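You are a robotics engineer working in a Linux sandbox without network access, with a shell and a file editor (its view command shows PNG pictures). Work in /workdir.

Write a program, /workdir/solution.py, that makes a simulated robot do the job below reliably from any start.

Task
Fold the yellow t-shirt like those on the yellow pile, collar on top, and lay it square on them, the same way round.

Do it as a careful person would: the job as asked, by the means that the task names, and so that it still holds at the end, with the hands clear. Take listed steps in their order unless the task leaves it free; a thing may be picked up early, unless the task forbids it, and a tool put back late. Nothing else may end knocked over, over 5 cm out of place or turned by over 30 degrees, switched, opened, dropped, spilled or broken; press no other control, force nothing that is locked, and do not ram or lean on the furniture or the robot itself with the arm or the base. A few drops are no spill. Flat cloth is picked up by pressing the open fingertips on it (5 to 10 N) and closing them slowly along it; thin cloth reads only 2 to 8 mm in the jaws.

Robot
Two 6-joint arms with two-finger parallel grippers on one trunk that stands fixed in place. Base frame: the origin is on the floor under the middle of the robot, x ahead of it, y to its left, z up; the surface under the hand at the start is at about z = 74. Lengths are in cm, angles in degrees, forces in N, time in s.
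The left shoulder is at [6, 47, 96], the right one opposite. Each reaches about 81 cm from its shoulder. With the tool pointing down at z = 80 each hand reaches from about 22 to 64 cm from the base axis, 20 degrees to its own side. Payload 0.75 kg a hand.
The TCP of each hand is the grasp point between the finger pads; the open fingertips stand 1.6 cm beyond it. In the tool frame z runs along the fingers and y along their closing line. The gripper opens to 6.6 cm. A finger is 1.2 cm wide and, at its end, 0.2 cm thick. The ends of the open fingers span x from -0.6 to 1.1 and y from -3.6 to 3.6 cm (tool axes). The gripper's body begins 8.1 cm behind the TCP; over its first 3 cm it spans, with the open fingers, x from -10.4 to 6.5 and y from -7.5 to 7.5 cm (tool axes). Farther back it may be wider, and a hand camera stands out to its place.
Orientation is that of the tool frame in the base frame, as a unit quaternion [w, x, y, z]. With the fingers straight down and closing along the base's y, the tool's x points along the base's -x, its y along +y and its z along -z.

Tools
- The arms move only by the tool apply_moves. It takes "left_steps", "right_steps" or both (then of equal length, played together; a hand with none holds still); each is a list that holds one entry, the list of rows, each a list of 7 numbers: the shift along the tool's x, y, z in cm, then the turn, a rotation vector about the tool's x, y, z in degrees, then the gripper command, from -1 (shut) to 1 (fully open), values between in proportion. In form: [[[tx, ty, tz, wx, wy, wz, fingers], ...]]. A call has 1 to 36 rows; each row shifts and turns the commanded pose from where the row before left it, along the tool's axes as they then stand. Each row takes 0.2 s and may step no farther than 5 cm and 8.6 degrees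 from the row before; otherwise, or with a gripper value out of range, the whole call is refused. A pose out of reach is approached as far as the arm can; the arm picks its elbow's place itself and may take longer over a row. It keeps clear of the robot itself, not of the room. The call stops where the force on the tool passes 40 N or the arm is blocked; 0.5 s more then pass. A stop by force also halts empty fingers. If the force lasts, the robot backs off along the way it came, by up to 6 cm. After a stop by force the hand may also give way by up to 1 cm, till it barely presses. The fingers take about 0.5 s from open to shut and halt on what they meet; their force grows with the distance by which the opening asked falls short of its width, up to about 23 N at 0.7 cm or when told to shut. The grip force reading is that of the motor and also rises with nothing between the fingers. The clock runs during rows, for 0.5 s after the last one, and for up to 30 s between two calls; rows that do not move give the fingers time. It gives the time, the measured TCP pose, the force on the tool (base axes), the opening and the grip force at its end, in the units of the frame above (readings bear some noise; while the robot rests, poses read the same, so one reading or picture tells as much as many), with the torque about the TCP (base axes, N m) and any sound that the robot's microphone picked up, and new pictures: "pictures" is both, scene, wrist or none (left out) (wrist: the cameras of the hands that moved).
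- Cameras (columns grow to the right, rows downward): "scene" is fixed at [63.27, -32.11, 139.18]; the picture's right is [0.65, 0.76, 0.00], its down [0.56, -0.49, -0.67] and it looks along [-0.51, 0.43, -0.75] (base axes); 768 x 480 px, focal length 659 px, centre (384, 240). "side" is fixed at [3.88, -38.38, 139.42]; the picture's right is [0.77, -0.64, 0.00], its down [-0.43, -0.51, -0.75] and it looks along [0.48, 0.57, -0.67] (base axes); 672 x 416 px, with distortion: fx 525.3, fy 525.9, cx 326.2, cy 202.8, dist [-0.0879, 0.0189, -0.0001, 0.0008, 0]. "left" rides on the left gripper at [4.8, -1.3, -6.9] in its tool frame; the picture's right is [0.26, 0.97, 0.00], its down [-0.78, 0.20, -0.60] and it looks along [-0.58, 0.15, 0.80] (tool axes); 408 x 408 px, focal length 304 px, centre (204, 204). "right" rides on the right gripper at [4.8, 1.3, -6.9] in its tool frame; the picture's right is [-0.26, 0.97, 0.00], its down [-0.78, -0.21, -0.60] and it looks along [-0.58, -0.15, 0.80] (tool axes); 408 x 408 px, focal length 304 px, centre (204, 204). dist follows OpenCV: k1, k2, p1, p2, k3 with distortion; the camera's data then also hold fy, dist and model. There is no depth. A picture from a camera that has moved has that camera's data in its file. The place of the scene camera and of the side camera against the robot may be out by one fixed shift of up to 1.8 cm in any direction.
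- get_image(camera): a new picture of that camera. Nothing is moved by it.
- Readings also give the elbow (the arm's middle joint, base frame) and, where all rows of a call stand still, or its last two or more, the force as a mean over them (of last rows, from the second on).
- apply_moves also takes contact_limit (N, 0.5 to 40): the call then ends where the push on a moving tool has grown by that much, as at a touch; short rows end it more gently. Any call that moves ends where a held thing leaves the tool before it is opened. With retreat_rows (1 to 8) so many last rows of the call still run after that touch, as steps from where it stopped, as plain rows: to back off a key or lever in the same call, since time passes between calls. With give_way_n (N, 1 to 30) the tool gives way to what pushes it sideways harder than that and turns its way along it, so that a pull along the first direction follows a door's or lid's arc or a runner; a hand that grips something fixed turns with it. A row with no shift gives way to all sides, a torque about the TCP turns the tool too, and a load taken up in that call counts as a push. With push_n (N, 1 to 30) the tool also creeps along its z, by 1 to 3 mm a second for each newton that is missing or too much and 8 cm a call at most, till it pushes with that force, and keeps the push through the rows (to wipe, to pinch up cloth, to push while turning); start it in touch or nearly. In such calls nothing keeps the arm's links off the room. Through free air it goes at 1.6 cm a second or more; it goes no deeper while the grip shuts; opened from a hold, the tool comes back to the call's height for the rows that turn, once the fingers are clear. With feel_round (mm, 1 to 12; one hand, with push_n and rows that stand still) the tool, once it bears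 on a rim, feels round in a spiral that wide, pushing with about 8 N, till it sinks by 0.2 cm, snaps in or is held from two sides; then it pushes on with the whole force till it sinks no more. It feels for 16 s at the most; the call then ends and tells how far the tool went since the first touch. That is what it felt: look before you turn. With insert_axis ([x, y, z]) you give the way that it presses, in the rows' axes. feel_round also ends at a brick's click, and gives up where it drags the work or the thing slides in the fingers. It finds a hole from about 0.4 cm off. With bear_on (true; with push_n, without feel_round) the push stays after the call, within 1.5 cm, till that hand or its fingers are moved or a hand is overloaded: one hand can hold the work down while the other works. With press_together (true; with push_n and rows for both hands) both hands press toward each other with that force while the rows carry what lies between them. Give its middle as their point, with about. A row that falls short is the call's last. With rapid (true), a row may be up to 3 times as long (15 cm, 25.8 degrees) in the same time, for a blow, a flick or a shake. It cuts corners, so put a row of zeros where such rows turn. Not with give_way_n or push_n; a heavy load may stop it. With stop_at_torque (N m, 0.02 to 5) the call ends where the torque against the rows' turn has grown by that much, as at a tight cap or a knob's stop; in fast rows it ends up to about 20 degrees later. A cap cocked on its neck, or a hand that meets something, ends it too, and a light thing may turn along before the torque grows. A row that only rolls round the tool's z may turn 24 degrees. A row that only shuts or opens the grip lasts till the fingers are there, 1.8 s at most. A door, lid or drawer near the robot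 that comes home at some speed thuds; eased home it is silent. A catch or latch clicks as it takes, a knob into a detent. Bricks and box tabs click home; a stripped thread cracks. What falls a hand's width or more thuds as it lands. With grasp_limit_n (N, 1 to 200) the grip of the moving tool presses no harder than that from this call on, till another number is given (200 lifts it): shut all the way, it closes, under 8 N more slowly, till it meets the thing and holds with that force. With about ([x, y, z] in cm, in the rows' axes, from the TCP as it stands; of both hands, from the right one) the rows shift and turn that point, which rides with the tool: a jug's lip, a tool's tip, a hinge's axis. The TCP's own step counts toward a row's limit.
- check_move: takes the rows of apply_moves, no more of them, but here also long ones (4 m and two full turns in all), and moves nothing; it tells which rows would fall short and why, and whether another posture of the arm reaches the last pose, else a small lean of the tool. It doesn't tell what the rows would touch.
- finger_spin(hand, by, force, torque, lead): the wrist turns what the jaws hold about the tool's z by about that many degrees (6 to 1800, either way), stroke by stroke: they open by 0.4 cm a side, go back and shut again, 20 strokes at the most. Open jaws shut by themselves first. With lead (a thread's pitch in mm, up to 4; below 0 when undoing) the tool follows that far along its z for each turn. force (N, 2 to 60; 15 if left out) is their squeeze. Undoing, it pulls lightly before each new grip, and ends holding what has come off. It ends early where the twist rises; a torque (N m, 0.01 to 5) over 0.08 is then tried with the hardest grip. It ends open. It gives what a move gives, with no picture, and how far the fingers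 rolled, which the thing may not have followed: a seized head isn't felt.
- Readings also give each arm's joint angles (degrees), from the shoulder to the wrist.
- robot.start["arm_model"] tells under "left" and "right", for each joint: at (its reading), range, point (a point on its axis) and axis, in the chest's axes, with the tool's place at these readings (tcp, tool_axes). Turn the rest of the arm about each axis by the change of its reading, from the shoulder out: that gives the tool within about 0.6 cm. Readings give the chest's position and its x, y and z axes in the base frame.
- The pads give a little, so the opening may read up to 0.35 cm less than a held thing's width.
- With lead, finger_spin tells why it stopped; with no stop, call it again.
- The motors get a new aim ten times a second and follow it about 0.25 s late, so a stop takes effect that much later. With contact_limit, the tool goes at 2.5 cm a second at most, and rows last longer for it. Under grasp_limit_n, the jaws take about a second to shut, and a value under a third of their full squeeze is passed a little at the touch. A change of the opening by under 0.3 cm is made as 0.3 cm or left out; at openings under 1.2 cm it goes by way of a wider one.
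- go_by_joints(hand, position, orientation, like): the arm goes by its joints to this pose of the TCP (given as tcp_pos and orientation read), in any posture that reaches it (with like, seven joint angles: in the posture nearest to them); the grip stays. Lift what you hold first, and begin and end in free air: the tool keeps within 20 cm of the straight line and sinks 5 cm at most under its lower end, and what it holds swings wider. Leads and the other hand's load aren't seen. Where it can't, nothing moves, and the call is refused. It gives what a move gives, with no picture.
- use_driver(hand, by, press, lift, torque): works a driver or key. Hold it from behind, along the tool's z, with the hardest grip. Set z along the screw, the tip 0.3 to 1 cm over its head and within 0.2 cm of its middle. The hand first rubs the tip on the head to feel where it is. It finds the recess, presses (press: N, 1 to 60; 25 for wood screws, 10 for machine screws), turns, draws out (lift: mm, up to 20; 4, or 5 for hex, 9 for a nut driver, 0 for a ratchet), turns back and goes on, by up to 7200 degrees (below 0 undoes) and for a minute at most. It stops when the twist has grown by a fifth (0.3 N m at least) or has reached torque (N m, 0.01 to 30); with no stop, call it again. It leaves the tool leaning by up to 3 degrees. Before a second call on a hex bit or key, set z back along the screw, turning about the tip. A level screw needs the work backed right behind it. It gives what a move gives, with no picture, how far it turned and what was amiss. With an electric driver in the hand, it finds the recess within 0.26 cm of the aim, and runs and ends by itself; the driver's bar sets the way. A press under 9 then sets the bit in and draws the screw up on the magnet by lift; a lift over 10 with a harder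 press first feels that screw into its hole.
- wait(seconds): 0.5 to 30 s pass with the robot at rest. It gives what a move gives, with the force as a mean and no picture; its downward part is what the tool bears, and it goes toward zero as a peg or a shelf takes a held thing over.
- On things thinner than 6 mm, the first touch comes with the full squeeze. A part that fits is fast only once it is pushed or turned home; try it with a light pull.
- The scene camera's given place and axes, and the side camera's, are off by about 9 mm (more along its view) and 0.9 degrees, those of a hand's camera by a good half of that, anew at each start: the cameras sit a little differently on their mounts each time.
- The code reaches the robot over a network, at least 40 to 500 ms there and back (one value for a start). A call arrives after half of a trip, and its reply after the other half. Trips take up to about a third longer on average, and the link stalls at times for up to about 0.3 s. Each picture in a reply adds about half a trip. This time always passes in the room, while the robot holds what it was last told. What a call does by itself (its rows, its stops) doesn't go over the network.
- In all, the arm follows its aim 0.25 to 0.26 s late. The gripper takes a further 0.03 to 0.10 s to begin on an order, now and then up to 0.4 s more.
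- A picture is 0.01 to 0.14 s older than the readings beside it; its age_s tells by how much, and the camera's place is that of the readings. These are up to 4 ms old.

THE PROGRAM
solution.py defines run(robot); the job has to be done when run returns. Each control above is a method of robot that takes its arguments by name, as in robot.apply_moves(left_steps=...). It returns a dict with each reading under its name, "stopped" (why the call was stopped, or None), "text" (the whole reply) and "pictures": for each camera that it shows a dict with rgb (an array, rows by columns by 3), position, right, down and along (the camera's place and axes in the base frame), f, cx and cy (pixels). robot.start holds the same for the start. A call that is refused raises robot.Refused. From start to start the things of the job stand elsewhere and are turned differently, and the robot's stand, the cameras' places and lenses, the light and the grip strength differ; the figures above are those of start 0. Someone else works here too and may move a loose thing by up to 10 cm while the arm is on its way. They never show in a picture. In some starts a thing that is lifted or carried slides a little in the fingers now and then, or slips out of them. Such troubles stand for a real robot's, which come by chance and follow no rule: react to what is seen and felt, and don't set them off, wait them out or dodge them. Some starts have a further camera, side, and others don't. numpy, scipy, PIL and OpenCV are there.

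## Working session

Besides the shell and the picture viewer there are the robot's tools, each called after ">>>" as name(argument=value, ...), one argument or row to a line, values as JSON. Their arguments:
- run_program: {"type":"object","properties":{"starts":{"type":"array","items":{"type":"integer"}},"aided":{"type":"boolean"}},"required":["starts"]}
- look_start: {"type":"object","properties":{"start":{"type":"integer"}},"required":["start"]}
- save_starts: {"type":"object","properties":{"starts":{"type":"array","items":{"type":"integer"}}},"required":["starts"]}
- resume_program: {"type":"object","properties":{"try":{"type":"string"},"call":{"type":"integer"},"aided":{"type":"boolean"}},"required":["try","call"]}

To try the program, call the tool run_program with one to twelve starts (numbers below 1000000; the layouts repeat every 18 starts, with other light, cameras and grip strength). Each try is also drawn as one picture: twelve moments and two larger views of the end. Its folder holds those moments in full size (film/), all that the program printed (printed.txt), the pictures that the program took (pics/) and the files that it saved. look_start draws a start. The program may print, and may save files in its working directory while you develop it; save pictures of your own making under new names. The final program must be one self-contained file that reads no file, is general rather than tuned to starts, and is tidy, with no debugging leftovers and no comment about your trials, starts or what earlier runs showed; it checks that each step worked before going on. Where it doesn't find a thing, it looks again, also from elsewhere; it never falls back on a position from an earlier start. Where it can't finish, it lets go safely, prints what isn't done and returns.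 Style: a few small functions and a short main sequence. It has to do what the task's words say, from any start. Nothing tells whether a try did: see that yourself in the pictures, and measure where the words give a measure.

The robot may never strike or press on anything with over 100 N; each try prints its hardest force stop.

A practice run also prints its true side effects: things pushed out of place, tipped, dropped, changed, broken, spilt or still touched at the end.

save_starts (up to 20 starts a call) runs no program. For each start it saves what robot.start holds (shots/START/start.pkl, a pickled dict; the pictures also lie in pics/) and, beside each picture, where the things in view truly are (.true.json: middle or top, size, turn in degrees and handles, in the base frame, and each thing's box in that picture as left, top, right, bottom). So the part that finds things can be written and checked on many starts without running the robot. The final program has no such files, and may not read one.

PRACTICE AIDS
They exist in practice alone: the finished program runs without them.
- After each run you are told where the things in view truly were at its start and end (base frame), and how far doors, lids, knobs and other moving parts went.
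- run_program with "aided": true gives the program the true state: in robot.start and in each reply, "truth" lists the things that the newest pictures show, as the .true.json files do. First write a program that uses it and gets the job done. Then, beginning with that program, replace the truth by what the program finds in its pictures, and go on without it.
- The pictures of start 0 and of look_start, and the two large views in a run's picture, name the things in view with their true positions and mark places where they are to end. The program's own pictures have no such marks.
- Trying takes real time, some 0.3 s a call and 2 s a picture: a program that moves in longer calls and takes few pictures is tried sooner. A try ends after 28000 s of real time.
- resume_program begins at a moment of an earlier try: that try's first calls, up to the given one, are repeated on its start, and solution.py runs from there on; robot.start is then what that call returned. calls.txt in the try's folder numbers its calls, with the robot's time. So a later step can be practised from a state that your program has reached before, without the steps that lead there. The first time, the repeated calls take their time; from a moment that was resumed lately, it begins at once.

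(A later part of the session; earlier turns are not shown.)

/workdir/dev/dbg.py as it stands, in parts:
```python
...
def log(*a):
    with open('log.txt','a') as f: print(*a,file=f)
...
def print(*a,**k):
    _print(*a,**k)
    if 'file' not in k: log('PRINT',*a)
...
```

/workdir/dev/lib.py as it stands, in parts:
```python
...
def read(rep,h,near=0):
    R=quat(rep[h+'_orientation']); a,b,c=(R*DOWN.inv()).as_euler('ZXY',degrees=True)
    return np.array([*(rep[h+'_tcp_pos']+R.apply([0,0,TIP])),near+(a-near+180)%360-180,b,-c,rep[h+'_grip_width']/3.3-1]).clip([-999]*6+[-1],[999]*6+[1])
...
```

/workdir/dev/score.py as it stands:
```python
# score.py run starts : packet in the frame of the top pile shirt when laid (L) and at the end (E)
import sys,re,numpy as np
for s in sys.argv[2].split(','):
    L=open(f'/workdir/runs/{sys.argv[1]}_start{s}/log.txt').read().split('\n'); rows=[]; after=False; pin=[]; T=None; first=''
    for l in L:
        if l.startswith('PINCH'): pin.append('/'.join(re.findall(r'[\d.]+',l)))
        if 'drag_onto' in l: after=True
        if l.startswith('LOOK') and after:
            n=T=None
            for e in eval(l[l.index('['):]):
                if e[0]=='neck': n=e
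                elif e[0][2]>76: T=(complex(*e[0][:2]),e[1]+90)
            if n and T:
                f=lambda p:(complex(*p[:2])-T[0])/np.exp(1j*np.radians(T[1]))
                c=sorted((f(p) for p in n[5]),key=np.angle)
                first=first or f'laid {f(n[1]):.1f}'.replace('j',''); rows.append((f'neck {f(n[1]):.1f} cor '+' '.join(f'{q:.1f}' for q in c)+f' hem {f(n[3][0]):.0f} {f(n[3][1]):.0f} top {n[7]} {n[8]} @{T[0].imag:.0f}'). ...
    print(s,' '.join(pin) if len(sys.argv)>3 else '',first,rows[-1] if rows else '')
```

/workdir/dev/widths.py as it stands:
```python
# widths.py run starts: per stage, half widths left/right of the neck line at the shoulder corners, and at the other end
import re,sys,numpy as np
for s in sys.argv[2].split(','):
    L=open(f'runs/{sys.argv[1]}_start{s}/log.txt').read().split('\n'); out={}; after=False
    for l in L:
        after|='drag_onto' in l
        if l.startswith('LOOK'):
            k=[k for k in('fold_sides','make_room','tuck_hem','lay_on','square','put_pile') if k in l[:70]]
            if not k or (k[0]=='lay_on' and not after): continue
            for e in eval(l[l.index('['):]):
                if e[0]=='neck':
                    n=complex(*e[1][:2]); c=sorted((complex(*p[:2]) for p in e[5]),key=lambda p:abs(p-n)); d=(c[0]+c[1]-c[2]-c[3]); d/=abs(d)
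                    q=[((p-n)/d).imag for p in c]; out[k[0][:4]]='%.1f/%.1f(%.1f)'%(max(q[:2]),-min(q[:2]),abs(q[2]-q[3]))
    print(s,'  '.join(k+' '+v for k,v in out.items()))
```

>>> run_program(
  starts=[8,4,16,10,12,2,11,14,15,6,17,5],
  aided=true,
)

```text
start 8: the program ran to its end; ended at 352 s after 127 calls; force stops 0; side effects: none; picture: runs/022_start8/film.png
truly, at the start (base frame, cm): yellow t-shirt middle [41.7, 2.0, 74.2], its own corners (two of the hem, then the upper outer ends) [[65.7, -13.5, 74.2], [63.9, 19.8, 74.2], [28.9, 26.6, 74.3], [31.5, -23.8, 74.3]], the middle of its top edge [21.4, 0.9, 74.2], 100% lying open; letter cube middle [26.1, 37.8, 75.6], turned -86.0 degrees; round bead middle [30.5, 40.2, 75.7], turned -74.0 degrees; letter cube middle [26.1, 42.6, 75.6], turned -90.0 degrees
truly, at the end (base frame, cm): yellow t-shirt middle [38.2, -41.6, 79.5], its own corners (two of the hem, then the upper outer ends) [[44.3, -41.7, 79.6], [43.8, -49.4, 79.0], [43.6, -39.9, 80.9], [41.4, -46.4, 78.8]], the middle of its top edge [48.6, -45.5, 78.3], 29% lying open; folded yellow t-shirt middle [38.4, -42.4, 77.1], turned -116.0 degrees; letter cube middle [26.1, 37.8, 75.6], turned -86.0 degrees; round bead middle [30.5, 40.2, 75.7], turned -74.0 degrees; folded yellow t-shirt middle [39.7, -41.7, 75.0], turned -117.0 degrees; beadable pen middle [40.8, 45.0, 83.0], turned -90.0 degrees

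start 4: the program ran to its end; ended at 302 s after 117 calls; force stops 0; side effects: club pile was pushed out of place; picture: runs/022_start4/film.png
truly, at the start (base frame, cm): yellow t-shirt middle [46.7, -8.0, 74.2], its own corners (two of the hem, then the upper outer ends) [[70.7, -23.4, 74.2], [68.9, 9.8, 74.2], [33.9, 16.6, 74.3], [36.5, -33.8, 74.3]], the middle of its top edge [26.4, -9.1, 74.2], 100% lying open; letter cube middle [31.1, 27.8, 75.6], turned -86.0 degrees; round bead middle [35.5, 30.2, 75.7], turned -74.0 degrees; letter cube middle [31.1, 32.6, 75.6], turned -90.0 degrees; folded yellow t-shirt middle [57.6, -51.8, 77.1], turned -117.0 degrees; folded yellow t-shirt middle [56.9, -52.0, 75.0], turned -119.0 degrees; end ball middle [35.5, 35.0, 75.7], turned -90.0 degrees
truly, at the end (base frame, cm): yellow t-shirt middle [30.0, 1.4, 79.4], its own corners (two of the hem, then the upper outer ends) [[37.8, 2.4, 78.6], [35.7, -8.7, 78.9], [33.4, 5.0, 80.3], [39.3, 0.1, 78.3]], the middle of its top edge [41.3, 0.1, 78.3], 30% lying open; letter cube middle [31.1, 27.8, 75.6], turned -86.0 degrees; letter cube middle [31.1, 32.6, 75.6], turned -90.0 degrees; round bead middle [35.5, 30.2, 75.7], turned -74.0 degrees; folded yellow t-shirt middle [30.8, 1.3, 77.1], turned -87.0 degrees; letter cube middle [31.1, 37.4, 75.6], turned -94.0 degrees; end ball middle [35.5, 35.0, 75.7], turned -90.0 degrees
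Not done: the pile is not to be seen

start 16: the program ran to its end; ended at 282 s after 103 calls; force stops 0; side effects: club pile was pushed out of place; picture: runs/022_start16/film.png
truly, at the start (base frame, cm): yellow t-shirt middle [41.7, -3.0, 74.2], its own corners (two of the hem, then the upper outer ends) [[65.7, -18.5, 74.2], [63.9, 14.8, 74.2], [28.9, 21.6, 74.3], [31.5, -28.8, 74.3]], the middle of its top edge [21.4, -4.1, 74.2], 100% lying open; letter cube middle [26.1, 32.8, 75.6], turned -86.0 degrees; round bead middle [30.5, 35.2, 75.7], turned -74.0 degrees; beadable pen middle [40.8, 40.0, 83.0], turned -90.0 degrees; letter cube middle [26.1, 37.6, 75.6], turned -90.0 degrees; end ball middle [30.5, 40.0, 75.7], turned -90.0 degrees; pin board middle [28.3, 40.0, 74.7], turned -90.0 degrees; letter cube middle [26.1, 42.4, 75.6], turned -94.0 degrees; round bead middle [30.5, 44.8, 75.7], turned -82.0 degrees; letter cube middle [26.1, 47.2, 75.6], turned -98.0 degrees; folded yellow t-shirt middle [39.0, -47.8, 77.1], turned -103.0 degrees
truly, at the end (base frame, cm): yellow t-shirt middle [30.4, 1.1, 79.6], its own corners (two of the hem, then the upper outer ends) [[38.2, 6.7, 78.6], [40.0, -8.2, 78.7], [34.3, 5.4, 80.7], [34.3, 3.8, 80.9]], the middle of its top edge [41.3, 1.1, 77.4], 29% lying open; letter cube middle [26.1, 32.8, 75.6], turned -86.0 degrees; round bead middle [30.5, 35.2, 75.7], turned -74.0 degrees; letter cube middle [26.1, 37.6, 75.6], turned -90.0 degrees; folded yellow t-shirt middle [29.5, -0.7, 77.1], turned -81.0 degrees; beadable pen middle [40.8, 40.0, 83.0], turned -90.0 degrees
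Not done: the pile is not to be seen

start 10: the program ran to its end; ended at 314 s after 115 calls; force stops 0; side effects: none; picture: runs/022_start10/film.png
truly, at the start (base frame, cm): yellow t-shirt middle [41.7, 2.0, 74.2], its own corners (two of the hem, then the upper outer ends) [[65.7, -13.5, 74.2], [63.9, 19.8, 74.2], [28.9, 26.6, 74.3], [31.5, -23.8, 74.3]], the middle of its top edge [21.4, 0.9, 74.2], 100% lying open; letter cube middle [26.1, 37.8, 75.6], turned -86.0 degrees; round bead middle [30.5, 40.2, 75.7], turned -74.0 degrees; beadable pen middle [40.8, 45.0, 83.0], turned -90.0 degrees; letter cube middle [26.1, 42.6, 75.6], turned -90.0 degrees; end ball middle [30.5, 45.0, 75.7], turned -90.0 degrees; pin board middle [28.3, 45.0, 74.7], turned -90.0 degrees; folded yellow t-shirt middle [37.8, -45.2, 77.1], turned -109.0 degrees; letter cube middle [26.1, 47.4, 75.6], turned -94.0 degrees; round bead middle [30.5, 49.8, 75.7], turned -82.0 degrees; folded yellow t-shirt middle [37.3, -45.8, 75.0], turned -111.0 degrees; letter cube middle [26.1, 52.2, 75.6], turned -98.0 degrees
truly, at the end (base frame, cm): yellow t-shirt middle [36.8, -44.6, 79.8], its own corners (two of the hem, then the upper outer ends) [[40.6, -42.6, 80.5], [35.0, -52.9, 80.1], [41.7, -41.9, 80.8], [39.1, -46.6, 81.1]], the middle of its top edge [47.6, -48.1, 78.1], 27% lying open; folded yellow t-shirt middle [35.9, -45.5, 77.1], turned -110.0 degrees; letter cube middle [26.1, 37.8, 75.6], turned -86.0 degrees; folded yellow t-shirt middle [38.0, -45.1, 75.0], turned -112.0 degrees; round bead middle [30.5, 40.2, 75.7], turned -74.0 degrees; beadable pen middle [40.8, 45.0, 83.0], turned -90.0 degrees

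start 12: the program ran to its end; ended at 319 s after 119 calls; force stops 0; side effects: none; picture: runs/022_start12/film.png
truly, at the start (base frame, cm): yellow t-shirt middle [41.7, 2.0, 74.2], its own corners (two of the hem, then the upper outer ends) [[65.7, -13.5, 74.2], [63.9, 19.8, 74.2], [28.9, 26.6, 74.3], [31.5, -23.8, 74.3]], the middle of its top edge [21.4, 0.9, 74.2], 100% lying open; letter cube middle [26.1, 37.8, 75.6], turned -86.0 degrees; round bead middle [30.5, 40.2, 75.7], turned -74.0 degrees; beadable pen middle [40.8, 45.0, 83.0], turned -90.0 degrees; letter cube middle [26.1, 42.6, 75.6], turned -90.0 degrees; folded yellow t-shirt middle [41.6, -41.2, 77.1], turned -82.0 degrees; pin board middle [28.3, 45.0, 74.7], turned -90.0 degrees; folded yellow t-shirt middle [41.8, -41.4, 75.0], turned -84.0 degrees; round bead middle [30.5, 49.8, 75.7], turned -82.0 degrees
truly, at the end (base frame, cm): yellow t-shirt middle [39.8, -40.9, 79.4], its own corners (two of the hem, then the upper outer ends) [[47.0, -37.5, 78.8], [46.2, -43.3, 79.2], [43.8, -37.3, 80.2], [44.4, -36.4, 80.2]], the middle of its top edge [51.7, -43.2, 77.0], 28% lying open; folded yellow t-shirt middle [39.4, -40.4, 77.1], turned -87.0 degrees; letter cube middle [26.1, 37.8, 75.6], turned -86.0 degrees; round bead middle [30.5, 40.2, 75.7], turned -74.0 degrees; beadable pen middle [40.8, 45.0, 83.0], turned -90.0 degrees; letter cube middle [26.1, 42.6, 75.6], turned -90.0 degrees; folded yellow t-shirt middle [41.4, -39.8, 75.0], turned -87.0 degrees

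start 2: the program ran to its end; ended at 242 s after 95 calls; force stops 0; side effects: club pile was pushed out of place; picture: runs/022_start2/film.png
truly, at the start (base frame, cm): yellow t-shirt middle [41.7, 2.0, 74.2], its own corners (two of the hem, then the upper outer ends) [[65.7, -13.4, 74.2], [63.9, 19.8, 74.2], [28.9, 26.6, 74.3], [31.5, -23.8, 74.3]], the middle of its top edge [21.4, 0.9, 74.2], 100% lying open; letter cube middle [26.1, 37.8, 75.6], turned -86.0 degrees; round bead middle [30.5, 40.2, 75.7], turned -74.0 degrees; beadable pen middle [40.8, 45.0, 83.0], turned -90.0 degrees; folded yellow t-shirt middle [34.1, -44.0, 77.1], turned -75.0 degrees; letter cube middle [26.1, 42.6, 75.6], turned -90.0 degrees; end ball middle [30.5, 45.0, 75.7], turned -90.0 degrees; folded yellow t-shirt middle [34.3, -44.3, 75.0], turned -77.0 degrees; pin board middle [28.3, 45.0, 74.7], turned -90.0 degrees; letter cube middle [26.1, 47.4, 75.6], turned -94.0 degrees; round bead middle [30.5, 49.8, 75.7], turned -82.0 degrees
truly, at the end (base frame, cm): yellow t-shirt middle [31.4, 0.8, 79.5], its own corners (two of the hem, then the upper outer ends) [[36.7, 3.7, 78.9], [39.6, -6.2, 78.7], [33.3, 6.9, 80.4], [35.5, 1.8, 80.4]], the middle of its top edge [41.9, 0.8, 75.9], 28% lying open; letter cube middle [26.1, 37.8, 75.6], turned -86.0 degrees; folded yellow t-shirt middle [29.1, -1.0, 77.1], turned -82.0 degrees; round bead middle [30.5, 40.2, 75.7], turned -74.0 degrees
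Not done: the pile is not to be seen

start 11: the program ran to its end; ended at 442 s after 171 calls; force stops 0; side effects: club pile was pushed out of place; club pile was pushed out of place; picture: runs/022_start11/film.png
truly, at the start (base frame, cm): yellow t-shirt middle [46.7, -8.0, 74.2], its own corners (two of the hem, then the upper outer ends) [[70.7, -23.4, 74.2], [68.9, 9.8, 74.2], [33.9, 16.6, 74.3], [36.5, -33.8, 74.3]], the middle of its top edge [26.4, -9.1, 74.2], 100% lying open; letter cube middle [31.1, 27.8, 75.6], turned -86.0 degrees; round bead middle [35.5, 30.2, 75.7], turned -74.0 degrees; folded yellow t-shirt middle [58.3, -47.7, 77.1], turned -89.0 degrees; letter cube middle [31.1, 32.6, 75.6], turned -90.0 degrees; beadable pen middle [45.8, 35.0, 83.0], turned -90.0 degrees; folded yellow t-shirt middle [58.2, -48.5, 75.0], turned -91.0 degrees; end ball middle [35.5, 35.0, 75.7], turned -90.0 degrees; pin board middle [33.3, 35.0, 74.7], turned -90.0 degrees; letter cube middle [31.1, 37.4, 75.6], turned -94.0 degrees; round bead middle [35.5, 39.8, 75.7], turned -82.0 degrees; letter cube middle [31.1, 42.2, 75.6], turned -98.0 degrees
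truly, at the end (base frame, cm): yellow t-shirt middle [63.1, 10.1, 76.2], its own corners (two of the hem, then the upper outer ends) [[68.0, 11.1, 77.0], [63.0, -1.8, 75.3], [66.9, 10.4, 77.7], [64.8, 6.6, 75.8]], the middle of its top edge [65.5, 4.9, 74.2], 22% lying open; letter cube middle [31.1, 27.8, 75.6], turned -86.0 degrees; letter cube middle [31.1, 32.6, 75.6], turned -90.0 degrees; round bead middle [35.5, 30.2, 75.7], turned -74.0 degrees; beadable pen middle [45.8, 35.0, 83.0], turned -90.0 degrees; end ball middle [35.5, 35.0, 75.7], turned -90.0 degrees; letter cube middle [31.1, 37.4, 75.6], turned -94.0 degrees; pin board middle [33.3, 35.0, 74.7], turned -90.0 degrees; round bead middle [35.5, 39.8, 75.7], turned -82.0 degrees
A move was cut short: stopped in row 6 (right hand): the held thing left the tool; the commanded pose is now the measured one
Not done: the pile does not get to its place

start 14: the program ran to its end; ended at 312 s after 109 calls; force stops 0; side effects: none; picture: runs/022_start14/film.png
truly, at the start (base frame, cm): yellow t-shirt middle [41.7, 2.0, 74.2], its own corners (two of the hem, then the upper outer ends) [[65.7, -13.5, 74.2], [63.9, 19.8, 74.2], [28.9, 26.6, 74.3], [31.5, -23.8, 74.3]], the middle of its top edge [21.4, 0.9, 74.2], 100% lying open; letter cube middle [26.1, 37.8, 75.6], turned -86.0 degrees; round bead middle [30.5, 40.2, 75.7], turned -74.0 degrees; beadable pen middle [40.8, 45.0, 83.0], turned -90.0 degrees; letter cube middle [26.1, 42.6, 75.6], turned -90.0 degrees; end ball middle [30.5, 45.0, 75.7], turned -90.0 degrees; pin board middle [28.3, 45.0, 74.7], turned -90.0 degrees; letter cube middle [26.1, 47.4, 75.6], turned -94.0 degrees; round bead middle [30.5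, 49.8, 75.7], turned -82.0 degrees; letter cube middle [26.1, 52.2, 75.6], turned -98.0 degrees; folded yellow t-shirt middle [37.1, -38.7, 77.1], turned -88.0 degrees
truly, at the end (base frame, cm): yellow t-shirt middle [37.0, -38.0, 79.9], its own corners (two of the hem, then the upper outer ends) [[40.5, -35.5, 79.7], [42.5, -41.3, 80.8], [40.6, -32.2, 80.6], [40.1, -38.7, 81.6]], the middle of its top edge [47.8, -38.4, 77.0], 25% lying open; folded yellow t-shirt middle [35.7, -39.5, 77.1], turned -85.0 degrees; letter cube middle [26.1, 37.8, 75.6], turned -86.0 degrees; folded yellow t-shirt middle [37.1, -38.5, 75.0], turned -90.0 degrees; round bead middle [30.5, 40.2, 75.7], turned -74.0 degrees; beadable pen middle [40.8, 45.0, 83.0], turned -90.0 degrees; letter cube middle [26.1, 42.6, 75.6], turned -90.0 degrees

start 15: the program ran to its end; ended at 388 s after 155 calls; force stops 5, the hardest at 40 N; side effects: club pile was pushed out of place; club pile was pushed out of place; picture: runs/022_start15/film.png
truly, at the start (base frame, cm): yellow t-shirt middle [41.7, 2.0, 74.2], its own corners (two of the hem, then the upper outer ends) [[65.7, -13.4, 74.2], [63.9, 19.8, 74.2], [28.9, 26.6, 74.3], [31.5, -23.8, 74.3]], the middle of its top edge [21.4, 0.9, 74.2], 100% lying open; letter cube middle [26.1, 37.8, 75.6], turned -86.0 degrees; round bead middle [30.5, 40.2, 75.7], turned -74.0 degrees; letter cube middle [26.1, 42.6, 75.6], turned -90.0 degrees; end ball middle [30.5, 45.0, 75.7], turned -90.0 degrees; pin board middle [28.3, 45.0, 74.7], turned -90.0 degrees; letter cube middle [26.1, 47.4, 75.6], turned -94.0 degrees
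truly, at the end (base frame, cm): yellow t-shirt middle [40.3, -38.2, 77.0], its own corners (two of the hem, then the upper outer ends) [[46.5, -36.3, 74.5], [43.6, -39.9, 76.1], [42.6, -33.5, 76.2], [44.9, -39.0, 75.5]], the middle of its top edge [51.1, -36.0, 76.3], 22% lying open; letter cube middle [26.1, 37.8, 75.6], turned -86.0 degrees; round bead middle [30.5, 40.2, 75.7], turned -74.0 degrees; folded yellow t-shirt middle [29.1, -39.3, 75.0], turned -105.0 degrees; letter cube middle [26.1, 42.6, 75.6], turned -90.0 degrees
A move was cut short: stopped in row 1 (left hand): the arm was blocked (hand on the robot's body); the commanded pose is now the measured one
A move was cut short: stopped in row 10 (right hand): the force on the tool passed its limit at 40 N (the readings are from after the stop); the commanded pose is now the measured one
A move was cut short: stopped in row 9 (right hand): the force on the tool passed its limit at 40 N (the readings are from after the stop); the commanded pose is now the measured one
A move was cut short: stopped in row 11 (right hand): the force on the tool passed its limit at 40 N (the readings are from after the stop); the commanded pose is now the measured one
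A move was cut short: stopped in row 11 (right hand): the force on the tool passed its limit at 40 N (the readings are from after the stop); the commanded pose is now the measured one
A move was cut short: stopped in row 10 (right hand): the force on the tool passed its limit at 40 N (the readings are from after the stop); the commanded pose is now the measured one
Not done: the pile does not get to its place

start 6: the program ran to its end; ended at 337 s after 121 calls; force stops 0; side effects: none; picture: runs/022_start6/film.png
truly, at the start (base frame, cm): yellow t-shirt middle [41.7, 2.0, 74.2], its own corners (two of the hem, then the upper outer ends) [[65.7, -13.5, 74.2], [63.9, 19.8, 74.2], [28.9, 26.6, 74.3], [31.5, -23.8, 74.3]], the middle of its top edge [21.4, 0.9, 74.2], 100% lying open; letter cube middle [26.1, 37.8, 75.6], turned -86.0 degrees; round bead middle [30.5, 40.2, 75.7], turned -74.0 degrees; beadable pen middle [40.8, 45.0, 83.0], turned -90.0 degrees; letter cube middle [26.1, 42.6, 75.6], turned -90.0 degrees; end ball middle [30.5, 45.0, 75.7], turned -90.0 degrees; pin board middle [28.3, 45.0, 74.7], turned -90.0 degrees; letter cube middle [26.1, 47.4, 75.6], turned -94.0 degrees; round bead middle [30.5, 49.8, 75.7], turned -82.0 degrees
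truly, at the end (base frame, cm): yellow t-shirt middle [50.1, -36.3, 79.9], its own corners (two of the hem, then the upper outer ends) [[49.4, -33.6, 80.6], [51.6, -43.4, 80.6], [52.7, -31.9, 80.8], [53.5, -35.8, 81.0]], the middle of its top edge [60.3, -34.2, 77.6], 24% lying open; letter cube middle [26.1, 37.8, 75.6], turned -86.0 degrees; round bead middle [30.5, 40.2, 75.7], turned -74.0 degrees; beadable pen middle [40.8, 45.0, 83.0], turned -90.0 degrees; letter cube middle [26.1, 42.6, 75.6], turned -90.0 degrees

start 17: the program ran to its end; ended at 382 s after 124 calls; force stops 0; side effects: none; picture: runs/022_start17/film.png
truly, at the start (base frame, cm): yellow t-shirt middle [41.7, -3.0, 74.2], its own corners (two of the hem, then the upper outer ends) [[65.7, -18.5, 74.2], [63.9, 14.8, 74.2], [28.9, 21.6, 74.3], [31.5, -28.8, 74.3]], the middle of its top edge [21.4, -4.1, 74.2], 100% lying open; folded yellow t-shirt middle [36.3, -45.0, 77.1], turned -118.0 degrees; folded yellow t-shirt middle [35.6, -45.2, 75.0], turned -120.0 degrees; letter cube middle [26.1, 32.8, 75.6], turned -86.0 degrees; round bead middle [30.5, 35.2, 75.7], turned -74.0 degrees; letter cube middle [26.1, 37.6, 75.6], turned -90.0 degrees; beadable pen middle [40.8, 40.0, 83.0], turned -90.0 degrees; end ball middle [30.5, 40.0, 75.7], turned -90.0 degrees; pin board middle [28.3, 40.0, 74.7], turned -90.0 degrees; letter cube middle [26.1, 42.4, 75.6], turned -94.0 degrees
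truly, at the end (base frame, cm): yellow t-shirt middle [36.5, -44.2, 79.8], its own corners (two of the hem, then the upper outer ends) [[38.6, -44.7, 80.0], [39.8, -52.6, 79.2], [43.4, -43.0, 79.6], [43.4, -40.1, 79.9]], the middle of its top edge [47.0, -47.9, 76.0], 27% lying open; folded yellow t-shirt middle [34.3, -44.6, 77.1], turned -111.0 degrees; letter cube middle [26.1, 32.8, 75.6], turned -86.0 degrees; beadable pen middle [40.8, 40.0, 83.0], turned -90.0 degrees; round bead middle [30.5, 35.2, 75.7], turned -74.0 degrees; letter cube middle [26.1, 37.6, 75.6], turned -90.0 degrees; folded yellow t-shirt middle [36.4, -44.3, 75.0], turned -115.0 degrees; end ball middle [30.5, 40.0, 75.7], turned -90.0 degrees; letter cube middle [26.1, 42.4, 75.6], turned -94.0 degrees; pin board middle [28.3, 40.0, 74.7], turned -90.0 degrees

start 5: the program ran to its end; ended at 392 s after 126 calls; force stops 0; side effects: none; picture: runs/022_start5/film.png
truly, at the start (base frame, cm): yellow t-shirt middle [41.7, 2.0, 74.2], its own corners (two of the hem, then the upper outer ends) [[65.7, -13.5, 74.2], [63.9, 19.8, 74.2], [28.9, 26.6, 74.3], [31.5, -23.8, 74.3]], the middle of its top edge [21.4, 0.9, 74.2], 100% lying open; letter cube middle [26.1, 37.8, 75.6], turned -86.0 degrees; round bead middle [30.5, 40.2, 75.7], turned -74.0 degrees; beadable pen middle [40.8, 45.0, 83.0], turned -90.0 degrees; letter cube middle [26.1, 42.6, 75.6], turned -90.0 degrees; end ball middle [30.5, 45.0, 75.7], turned -90.0 degrees; pin board middle [28.3, 45.0, 74.7], turned -90.0 degrees; letter cube middle [26.1, 47.4, 75.6], turned -94.0 degrees; round bead middle [30.5, 49.8, 75.7], turned -82.0 degrees; folded yellow t-shirt middle [38.7, -43.3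, 77.1], turned -117.0 degrees; letter cube middle [26.1, 52.2, 75.6], turned -98.0 degrees; folded yellow t-shirt middle [38.1, -43.5, 75.0], turned -120.0 degrees
truly, at the end (base frame, cm): yellow t-shirt middle [36.7, -45.4, 79.9], its own corners (two of the hem, then the upper outer ends) [[35.5, -43.8, 80.7], [32.2, -52.0, 80.5], [40.9, -44.2, 79.6], [41.2, -43.0, 79.9]], the middle of its top edge [47.4, -48.4, 76.6], 25% lying open; folded yellow t-shirt middle [35.2, -45.3, 77.1], turned -105.0 degrees; letter cube middle [26.1, 37.8, 75.6], turned -86.0 degrees; folded yellow t-shirt middle [37.8, -45.8, 75.0], turned -107.0 degrees; round bead middle [30.5, 40.2, 75.7], turned -74.0 degrees; beadable pen middle [40.8, 45.0, 83.0], turned -90.0 degrees; letter cube middle [26.1, 42.6, 75.6], turned -90.0 degrees
```

```bash
cd /workdir; S=8,4,16,10,12,2,11,14,15,6,17,5; python3 dev/pick.py 022 $S f2,tuck,laid 2030; python3 dev/score.py 022 $S x; python3 dev/widths.py 022 $S
```

```text
8 0.37/0.61 0.37/0.31 0.78/0.41 1.12/0.78 0.44/0.27 laid 10.2+2.0 neck 10.5+1.7 cor -10.4-8.8 9.3-8.9 9.4+9.6 -9.9+9.3 hem 5+3 8-4 top 82.0 0.29 @-42
4 0.31/0.36 0.29/0.34 0.6/0.6 0.34/0.22 laid 9.9+1.1 neck 10.4-1.7 cor -11.4-8.4 8.8-9.6 9.8+9.7 -10.6+8.8 hem 7+1 4-10 top 81.6 0.3 @1
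16 0.3/0.35 0.55/0.35 0.3/0.25 0.65/0.75 0.23/0.45 laid 11.9-0.1 neck 11.9-0.1 cor -9.0-7.0 11.3-8.5 11.9+9.5 -8.7+9.8 hem 10+6 9-9 top 82.4 0.29 @-1
10 0.32/0.35 0.32/0.28 0.6/0.62 0.39/0.46 0.76/0.67 0.44/0.37 laid 11.7+2.1 neck 11.9+1.6 cor -9.3-6.6 10.8-8.2 11.4+9.5 -8.5+9.5 hem 3+4 2-7 top 82.9 0.27 @-46
12 0.51/0.54 0.2/0.24 0.61 0.44/0.41 0.61/0.68 0.2/0.41 laid 12.0-3.1 neck 12.1-3.4 cor -10.2-9.4 11.9-9.9 11.6+7.9 -9.3+7.9 hem 8+2 7-3 top 82.1 0.28 @-40
2 0.3/0.34 0.29/0.33 0.4/0.62 0.23/0.18 laid 13.0+0.4 neck 12.9+0.0 cor -7.3-8.1 13.7-7.4 12.8+10.0 -7.4+9.7 hem 8+4 10-7 top 82.2 0.28 @-1
11 0.33/0.35 0.28/0.3 0.72/0.3 0.65/0.17  
14 0.3/0.3 0.53/0.08 0.3 0.38/0.65 0.65/0.42 laid 12.1+0.2 neck 12.1+0.0 cor -8.8-6.9 12.3-7.6 11.9+9.6 -7.0+10.2 hem 5+4 7-2 top 82.9 0.25 @-40
15 0.32/0.4 0.35/0.36 1.24/1.27 0.42/0.52 0.31/0.41  
6 0.35/0.35 0.29/0.76 0.34/0.64 0.0/0.6 0.56 laid 11.8+1.1 neck 12.0+1.0 cor -7.4-7.6 10.9-7.7 11.3+10.0 -6.3+9.2 hem 1+4 2-6 top 82.7 0.24 @-9
17 0.62/0.69 0.55/0.39 0.39/0.62 0.69/0.28 laid 12.6+2.9 neck 13.0+1.5 cor -8.0-7.1 12.7-8.0 14.2+8.5 -7.3+9.8 hem 4+1 8-5 top 82.7 0.27 @-45
5 0.29/0.36 0.55/0.21 0.67 0.57/0.67 0.57/0.19 laid 12.5+0.3 neck 12.6+0.2 cor -7.3-8.1 12.2-8.5 12.4+9.3 -7.1+8.4 hem -0+2 -1-7 top 82.7 0.25 @-45
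8 fold 8.0/9.4(16.4)  make 8.2/9.7(16.7)  tuck 8.0/9.7(16.4)  lay_ 8.4/10.7(18.5)  squa 8.0/10.6(18.5)  put_ 7.9/10.6(18.2)
4 fold 7.8/8.6(15.5)  make 7.9/8.7(18.6)  tuck 7.8/8.6(16.5)  lay_ 10.8/9.6(17.4)  squa 11.4/7.8(17.2)
16 fold 7.0/8.3(16.5)  make 7.2/8.6(17.1)  tuck 7.1/8.4(20.6)  lay_ 10.3/8.5(16.8)  squa 9.6/8.4(16.8)
10 fold 7.0/9.7(18.1)  make 7.7/9.6(17.7)  tuck 7.6/9.6(17.5)  lay_ 8.7/9.8(17.0)  put_ 7.9/9.8(16.1)
12 fold 8.8/6.3(15.4)  make 9.2/6.4(16.1)  tuck 9.4/6.3(14.0)  lay_ 11.4/6.5(17.3)  put_ 11.3/6.5(17.3)
2 fold 8.4/7.6(18.8)  make 8.6/7.9(22.1)  tuck 8.4/7.7(17.2)  lay_ 9.9/7.4(17.7)  squa 10.0/7.4(17.8)
11 fold 7.8/8.8(16.9)  make 7.8/8.7(19.4)  tuck 7.7/8.7(21.1)  lay_ 8.4/6.4(16.5)  put_ 8.8/6.2(14.5)
14 fold 7.2/7.9(16.6)  make 5.4/8.0(17.2)  tuck 5.3/7.9(14.0)  lay_ 8.9/7.6(17.2)  put_ 9.5/7.6(17.1)
15 fold 7.9/8.3(17.7)  make 7.9/8.7(18.0)  tuck 8.3/8.6(16.4)  lay_ 8.7/8.5(17.4)  put_ 6.5/1.8(17.1)
6 fold 7.9/7.6(17.4)  make 7.9/8.7(18.2)  tuck 7.8/7.7(17.2)  lay_ 9.1/8.5(17.5)  put_ 9.0/8.7(17.0)
17 fold 7.0/9.6(15.4)  make 7.8/9.7(16.4)  tuck 7.6/9.6(13.3)  lay_ 8.4/9.5(17.5)  squa 6.9/9.2(17.5)  put_ 7.0/9.5(17.0)
5 fold 7.5/8.4(16.5)  make 7.7/8.7(17.1)  tuck 7.5/8.5(15.9)  lay_ 9.4/8.8(16.7)  put_ 9.2/8.7(16.5)
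```

View /tmp/a.png

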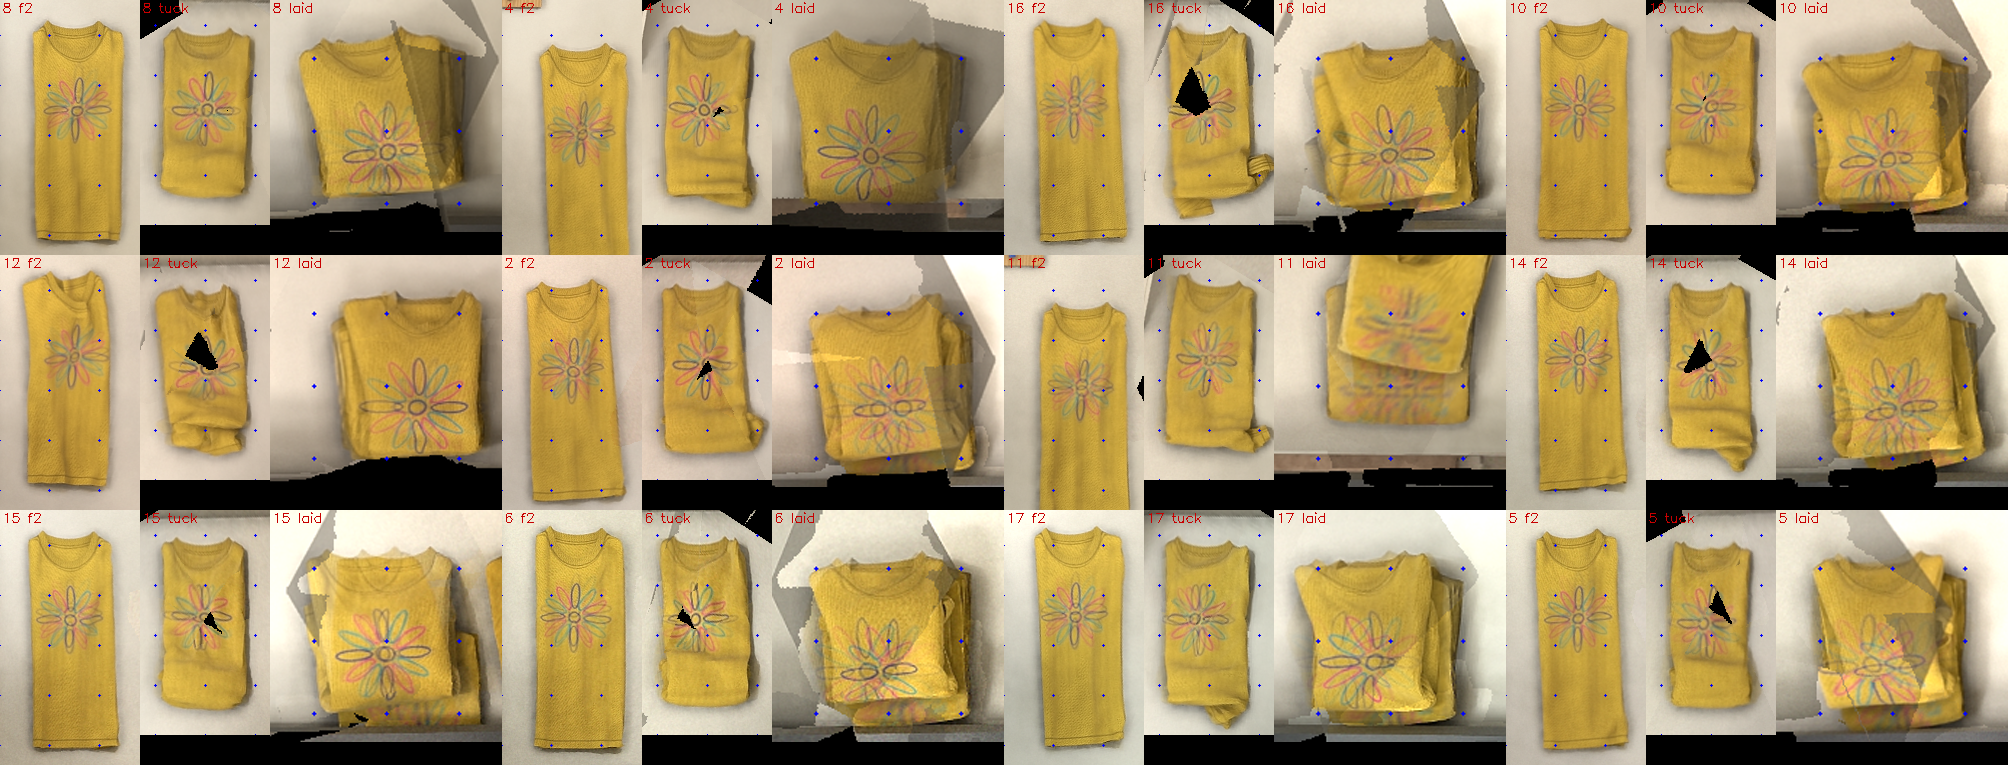

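```bash
cd /workdir; cat > dev/corners.py <<'E'
# material corners (hem -v, hem +v, sleeve +v, sleeve -v) in the neck frame after the 2nd fold / turn / shove / tuck
import re,sys,numpy as np
for s in sys.argv[2].split(','):
    L=open(f'runs/{sys.argv[1]}_start{s}/log.txt').read().split('\n'); out={}
    for l in L:
        if l.startswith('LOOK'):
            k=[k for k in('fold_sides','collar_away','make_room','tuck_hem') if k in l[:70]]
            if not k: continue
            for e in eval(l[l.index('['):]):
                if e[0]=='neck':
                    n=complex(*e[1][:2]); c=sorted((complex(*p[:2]) for p in e[5]),key=lambda p:abs(p-n)); d=-(c[0]+c[1]-c[2]-c[3]); d/=abs(d); m=(c[0]+c[1])/2; n=m+d*((n-m)/d).real
                    out[k[0][:4]]=' '.join('%.0f,%.0f^%.1f'%(((complex(*p[:2])-n)/d).real,((complex(*p[:2])-n)/d).imag,p[2]-74) for p in e[3][:4 if k[0][0]=='f' else 2])+(' top %.1f'%(e[7]-74) if k[0][0]=='f' else '')
    print(s,' | '.join(k+' '+v for k,v in out.items()))
E
python3 dev/corners.py 022 8,4,16,10,12,2,11,14,15,6,17,5;  python3 dev/corners.py 021 0,1,2,3,4,6,7,9,11,13; python3 dev/pick.py 022 4,16,2,11,14,17,12,8 turn,shove,tuck 1700
```

```text
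8 fold 42,-2^0.2 42,4^0.2 8,-3^0.5 10,5^0.1 top 2.7 | coll 43,-2^0.2 42,4^0.2 | make 41,-2^0.2 40,4^0.2 | tuck 25,-3^0.1 24,4^0.2
4 fold 42,1^0.2 43,3^0.2 9,-3^0.5 7,8^0.1 top 2.7 | coll 42,-0^0.2 42,6^0.2 | make 40,-0^0.2 41,6^0.2 | tuck 24,-0^0.3 30,8^0.2
16 fold 43,-1^0.2 42,5^0.1 8,-5^0.5 9,-1^1.4 top 2.5 | coll 42,-1^0.2 41,6^0.2 | make 41,-1^0.2 41,5^0.2 | tuck 36,-5^0.2 28,10^1.1
10 fold 43,-1^0.2 42,5^0.2 9,-4^0.5 10,1^1.7 top 2.6 | coll 43,-1^0.2 41,5^0.2 | make 42,-1^0.2 41,5^0.2 | tuck 26,-4^0.1 24,5^0.6
12 fold 41,-1^0.2 41,1^0.2 8,-2^1.0 8,-3^0.7 top 3.1 | coll 40,-1^0.2 41,1^0.2 | make 40,-1^0.2 41,1^0.2 | tuck 24,-1^0.6 31,3^0.3
2 fold 42,-2^0.2 42,6^0.1 10,-4^0.5 8,-1^1.4 top 2.9 | coll 42,-4^0.2 39,11^0.8 | make 40,-4^0.2 38,11^0.7 | tuck 25,-3^0.1 26,9^1.3
11 fold 42,-2^0.2 42,5^0.2 10,-2^0.5 9,1^1.7 top 2.7 | coll 43,-3^0.2 42,6^0.2 | make 41,-3^0.2 40,6^0.2 | tuck 25,-4^0.3 29,11^1.4
14 fold 43,-1^0.2 42,4^0.2 9,-5^0.5 10,1^1.4 top 2.7 | coll 43,-2^0.2 41,5^0.2 | make 41,-2^0.2 40,5^0.2 | tuck 31,-2^0.2 31,5^0.2
15 fold 42,-1^0.2 43,4^0.2 9,-5^0.5 9,5^0.1 top 2.6 | coll 42,-1^0.2 42,4^0.2 | make 40,-1^0.2 41,4^0.2 | tuck 25,-2^0.2 26,5^0.4
6 fold 42,-1^0.2 43,5^0.2 8,-3^0.5 9,1^1.5 top 2.6 | coll 42,-1^0.2 42,6^0.2 | make 41,-1^0.2 41,5^0.2 | tuck 25,-3^0.1 23,6^0.3
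17 fold 42,1^0.2 42,4^0.2 7,-4^1.4 9,-5^1.4 top 2.4 | coll 42,0^0.2 42,4^0.2 | make 40,0^0.2 40,4^0.2 | tuck 30,0^0.1 33,4^0.1
5 fold 42,-1^0.2 42,4^0.2 9,-1^1.0 9,-3^1.2 top 2.9 | coll 42,-1^0.2 42,5^0.2 | make 41,-1^0.2 40,5^0.2 | tuck 26,-2^0.1 25,5^0.2
0 fold 42,-2^0.2 42,6^0.2 8,-4^1.5 8,-4^1.5 top 2.5 | coll 42,-2^0.2 42,6^0.2 | make 41,-2^0.2 41,6^0.2 | tuck 25,-3^0.2 27,7^0.5
1 fold 42,1^0.2 42,4^0.2 9,-3^0.9 10,-6^1.5 top 2.6 | coll 43,0^0.2 42,4^0.2 | make 41,0^0.2 41,4^0.1 | tuck 25,-1^0.1 24,4^0.5
2 fold 42,-1^0.2 43,2^0.2 9,-3^0.9 9,-6^2.4 top 3.0 | coll 42,-2^0.2 43,3^0.2 | make 41,-2^0.2 41,3^0.2 | tuck 26,-3^0.1 29,4^0.4
3 fold 42,0^0.2 43,1^0.1 9,-3^1.5 10,-6^2.2 top 3.1 | coll 42,0^0.2 42,2^0.1 | make 40,0^0.2 41,1^0.1 | tuck 29,2^0.2 29,2^0.3
4 fold 42,1^0.2 43,3^0.1 9,-4^0.8 9,-6^1.5 top 2.7 | coll 42,-0^0.2 43,4^0.2 | make 41,-0^0.2 41,4^0.2 | tuck 25,-3^0.1 25,4^0.2
6 fold 42,1^0.2 42,5^0.2 9,-2^0.8 11,-4^2.2 top 2.9 | coll 42,-0^0.2 42,6^0.2 | make 41,-0^0.2 41,4^0.1 | tuck 24,-2^0.1 24,7^0.4
7 fold 42,-1^0.2 43,5^0.2 8,-1^0.5 11,1^1.7 top 2.7 | coll 42,-2^0.2 42,5^0.1 | make 41,-2^0.2 41,5^0.1 | tuck 25,-3^0.1 27,5^0.1
9 fold 42,-0^0.2 42,3^0.2 7,-4^0.6 10,-3^1.3 top 2.3 | coll 42,-1^0.2 42,4^0.1 | make 41,-1^0.2 41,5^0.1 | tuck 24,-2^0.1 22,6^0.3
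11 fold 42,-0^0.2 42,3^0.1 8,-4^1.4 10,-6^1.7 top 3.1 | coll 42,-1^0.2 42,4^0.1 | make 42,-1^0.2 41,4^0.1 | tuck 32,-1^0.2 25,4^0.4
13 fold 42,-1^0.1 42,4^0.2 8,-4^1.0 9,-6^1.9 top 2.9 | coll 42,-1^0.2 42,4^0.2 | make 41,-1^0.2 41,3^0.2 | tuck 29,-0^0.1 24,3^0.5
```

View /tmp/a.png

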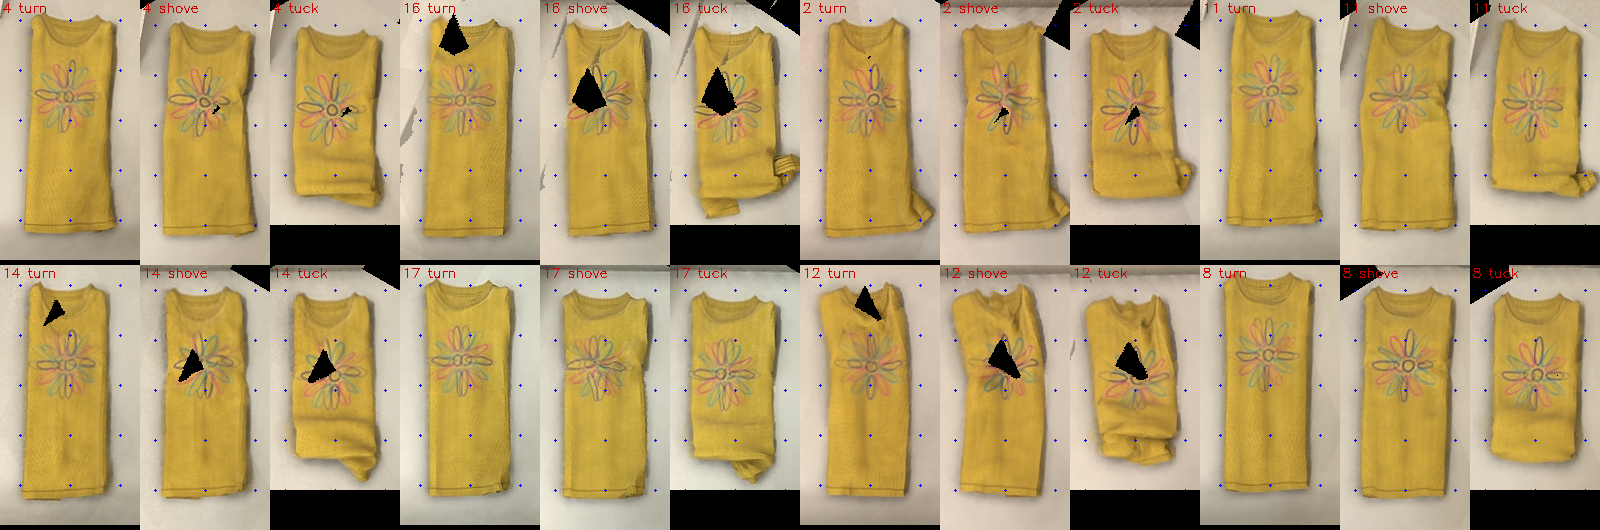

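```bash
cd /workdir; for s in 14 17 8; do grep -E 'tuck' runs/022_start$s/log.txt | grep -v '^LOOK' | sed 's/  */ /g; s/tuck_hem.//; s/take.pinch.//' | tail -8 | cut -c1-150; grep STRIP runs/022_start$s/log.txt | sed -n 3,4p; done
```

```text
 54 tuck t=155 l [ 47.6 7. 75.8 -88.9 5. 27.3 -1. ] off [-0.1 0.2 -0.3 -0.3 0.3 -0.4] F [-2. 1.7 6.4] w 0.34 
 54 tuck t=155 r [47.4 -7. 75.8 87.2 -3.9 25.7 -1. ] off [-0.7 -0. -0.9 0.7 0.5 -1. ] F [-2.9 -0.6 2.9] w 0.57 
 55 tuck/release/release t=167 l [ 46.9 7. 86. -89.2 4.8 27.6 -0.2] off [-0.9 0.6 -3.2 -0.5 -2. -2.5] F [-0.6 0.2 -2.3] w 2.58 
 55 tuck/release/release t=167 r [46.7 -7. 86. 87.1 -4. 25.6 -0.2] off [-0.7 -0.6 -2.7 0.6 1.9 -2.5] F [ 1.2 0.8 -2.4] w 2.66 
 57 cloth/views t=171 l [ 28. 24. 115. -92. 11. -8. -1.] off [ 0.2 -0.4 -1.4 -1.1 -1.1 -2. ] F [-0.1 0.7 -1.5] w 0.0 
 57 cloth/views t=171 r [ 28. -24. 115. 92. -11. -8. -1.] off [ 0.2 0.4 -1.1 0.8 1.4 -1.9] F [ 0.1 0.2 -1.8] w 0.0 
 58 cloth/views t=174 l [ 28. 24. 115. -92. 11. -8. 1.] off [ 0.2 -0.4 -1.3 -1. -1.2 -1.9] F [ 1. 0. -1.2] w 6.61 
 58 cloth/views t=174 r [ 28. -24. 115. 92. -11. -8. 1.] off [ 0.2 0.3 -0.9 0.7 1.1 -1.9] F [ 0.4 0.5 -0.5] w 6.61 
STRIP 79.0-0.4j -0.7 L 40.5 w 16.3
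STRIP 77.6+1.2j 2.3 L 31.6 w 15.7
 49 tuck t=157 l [ 47.5 7. 75.8 -89.5 3.6 27.1 -1. ] off [-0.4 0.1 -0.6 -0.4 -0.3 -0.4] F [-2.3 2.7 5. ] w 0.35 
 49 tuck t=157 r [47.5 -6.8 75.8 87.2 -5.2 28.3 -1. ] off [-0.5 0. -0.7 0.5 -0. -0.6] F [-2. -1.6 4.9] w 0.57 
 50 tuck/release/release t=165 l [ 46.8 7. 86. -89.7 3.6 27.1 -0.2] off [-1.1 0.4 -2.9 -0.6 -2.7 -1.9] F [ 0.3 0. -2.3] w 2.67 
 50 tuck/release/release t=165 r [46.8 -6.8 86. 87.6 -5. 28.7 -0.2] off [-1.2 -0.3 -3.1 0.6 2.4 -2.2] F [ 0.2 -0.1 -3.1] w 2.6 
 52 cloth/views t=169 l [ 28. 24. 115. -92. 11. -8. -1.] off [ 0.1 -0.4 -1.3 -1.1 -1.6 -1.5] F [ 0.8 0.2 -2. ] w 0.0 
 52 cloth/views t=169 r [ 28. -24. 115. 92. -11. -8. -1.] off [-0.2 0.4 -1.4 0.8 1.4 -1.8] F [ 0. -0.1 -3. ] w 0.0 
 53 cloth/views t=172 l [ 28. 24. 115. -92. 11. -8. 1.] off [ 0. -0.3 -1.1 -0.9 -1.5 -1.4] F [ 1.2 0.1 -0.5] w 6.6 
 53 cloth/views t=172 r [ 28. -24. 115. 92. -11. -8. 1.] off [-0.2 0.4 -1.3 0.9 1.3 -1.7] F [ 0.8 0.4 -1.5] w 6.6 
STRIP 78.0+0.1j 0.0 L 39.5 w 16.0
STRIP 77.3-0.0j -2.2 L 33.0 w 16.0
 49 tuck t=140 l [ 47.7 7.7 75.8 -92.7 5. 22.1 -1. ] off [-0.2 0.1 -0.6 -0.6 0.1 -0.7] F [-2.2 2.6 5.2] w 0.71 
 49 tuck t=140 r [47.2 -7.1 75.8 86.6 -2.7 23.9 -1. ] off [-0.8 -0.1 -0.8 0.4 0.5 -0.7] F [-3.2 -1.8 3.3] w 0.37 
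 50 tuck/release/release t=143 l [ 47. 7.8 86. -92.2 5.2 21.8 -0.2] off [-1. 0.5 -2.9 -0.7 -2.3 -2.2] F [-0.1 0.2 -2.6] w 2.62 
 50 tuck/release/release t=143 r [46.5 -7.1 86. 86.7 -2.7 23.8 -0.2] off [-0.8 -0.6 -3.1 0.4 2.4 -2. ] F [ 0.2 0.2 -2.8] w 2.69 
 52 cloth/views t=147 l [ 28. 24. 115. -92. 11. -8. -1.] off [ 0. -0.3 -1.4 -0.8 -1.3 -1.8] F [ 0.8 0. -2.3] w 0.0 
 52 cloth/views t=147 r [ 28. -24. 115. 92. -11. -8. -1.] off [ 0.1 0.6 -1.7 0.8 1.5 -1.8] F [ 0.7 0.6 -1.8] w 0.0 
 53 cloth/views t=150 l [ 28. 24. 115. -92. 11. -8. 1.] off [-0. -0.2 -1.1 -0.6 -1.2 -1.8] F [ 1.1 -0.9 -2.1] w 6.6 
 53 cloth/views t=150 r [ 28. -24. 115. 92. -11. -8. 1.] off [ 0.1 0.6 -1.6 0.6 1.4 -1.7] F [ 0.3 1.2 -1.5] w 6.6 
STRIP 79.0-0.7j -1.9 L 40.6 w 17.0
STRIP 77.8-0.4j -1.2 L 32.1 w 16.8
```

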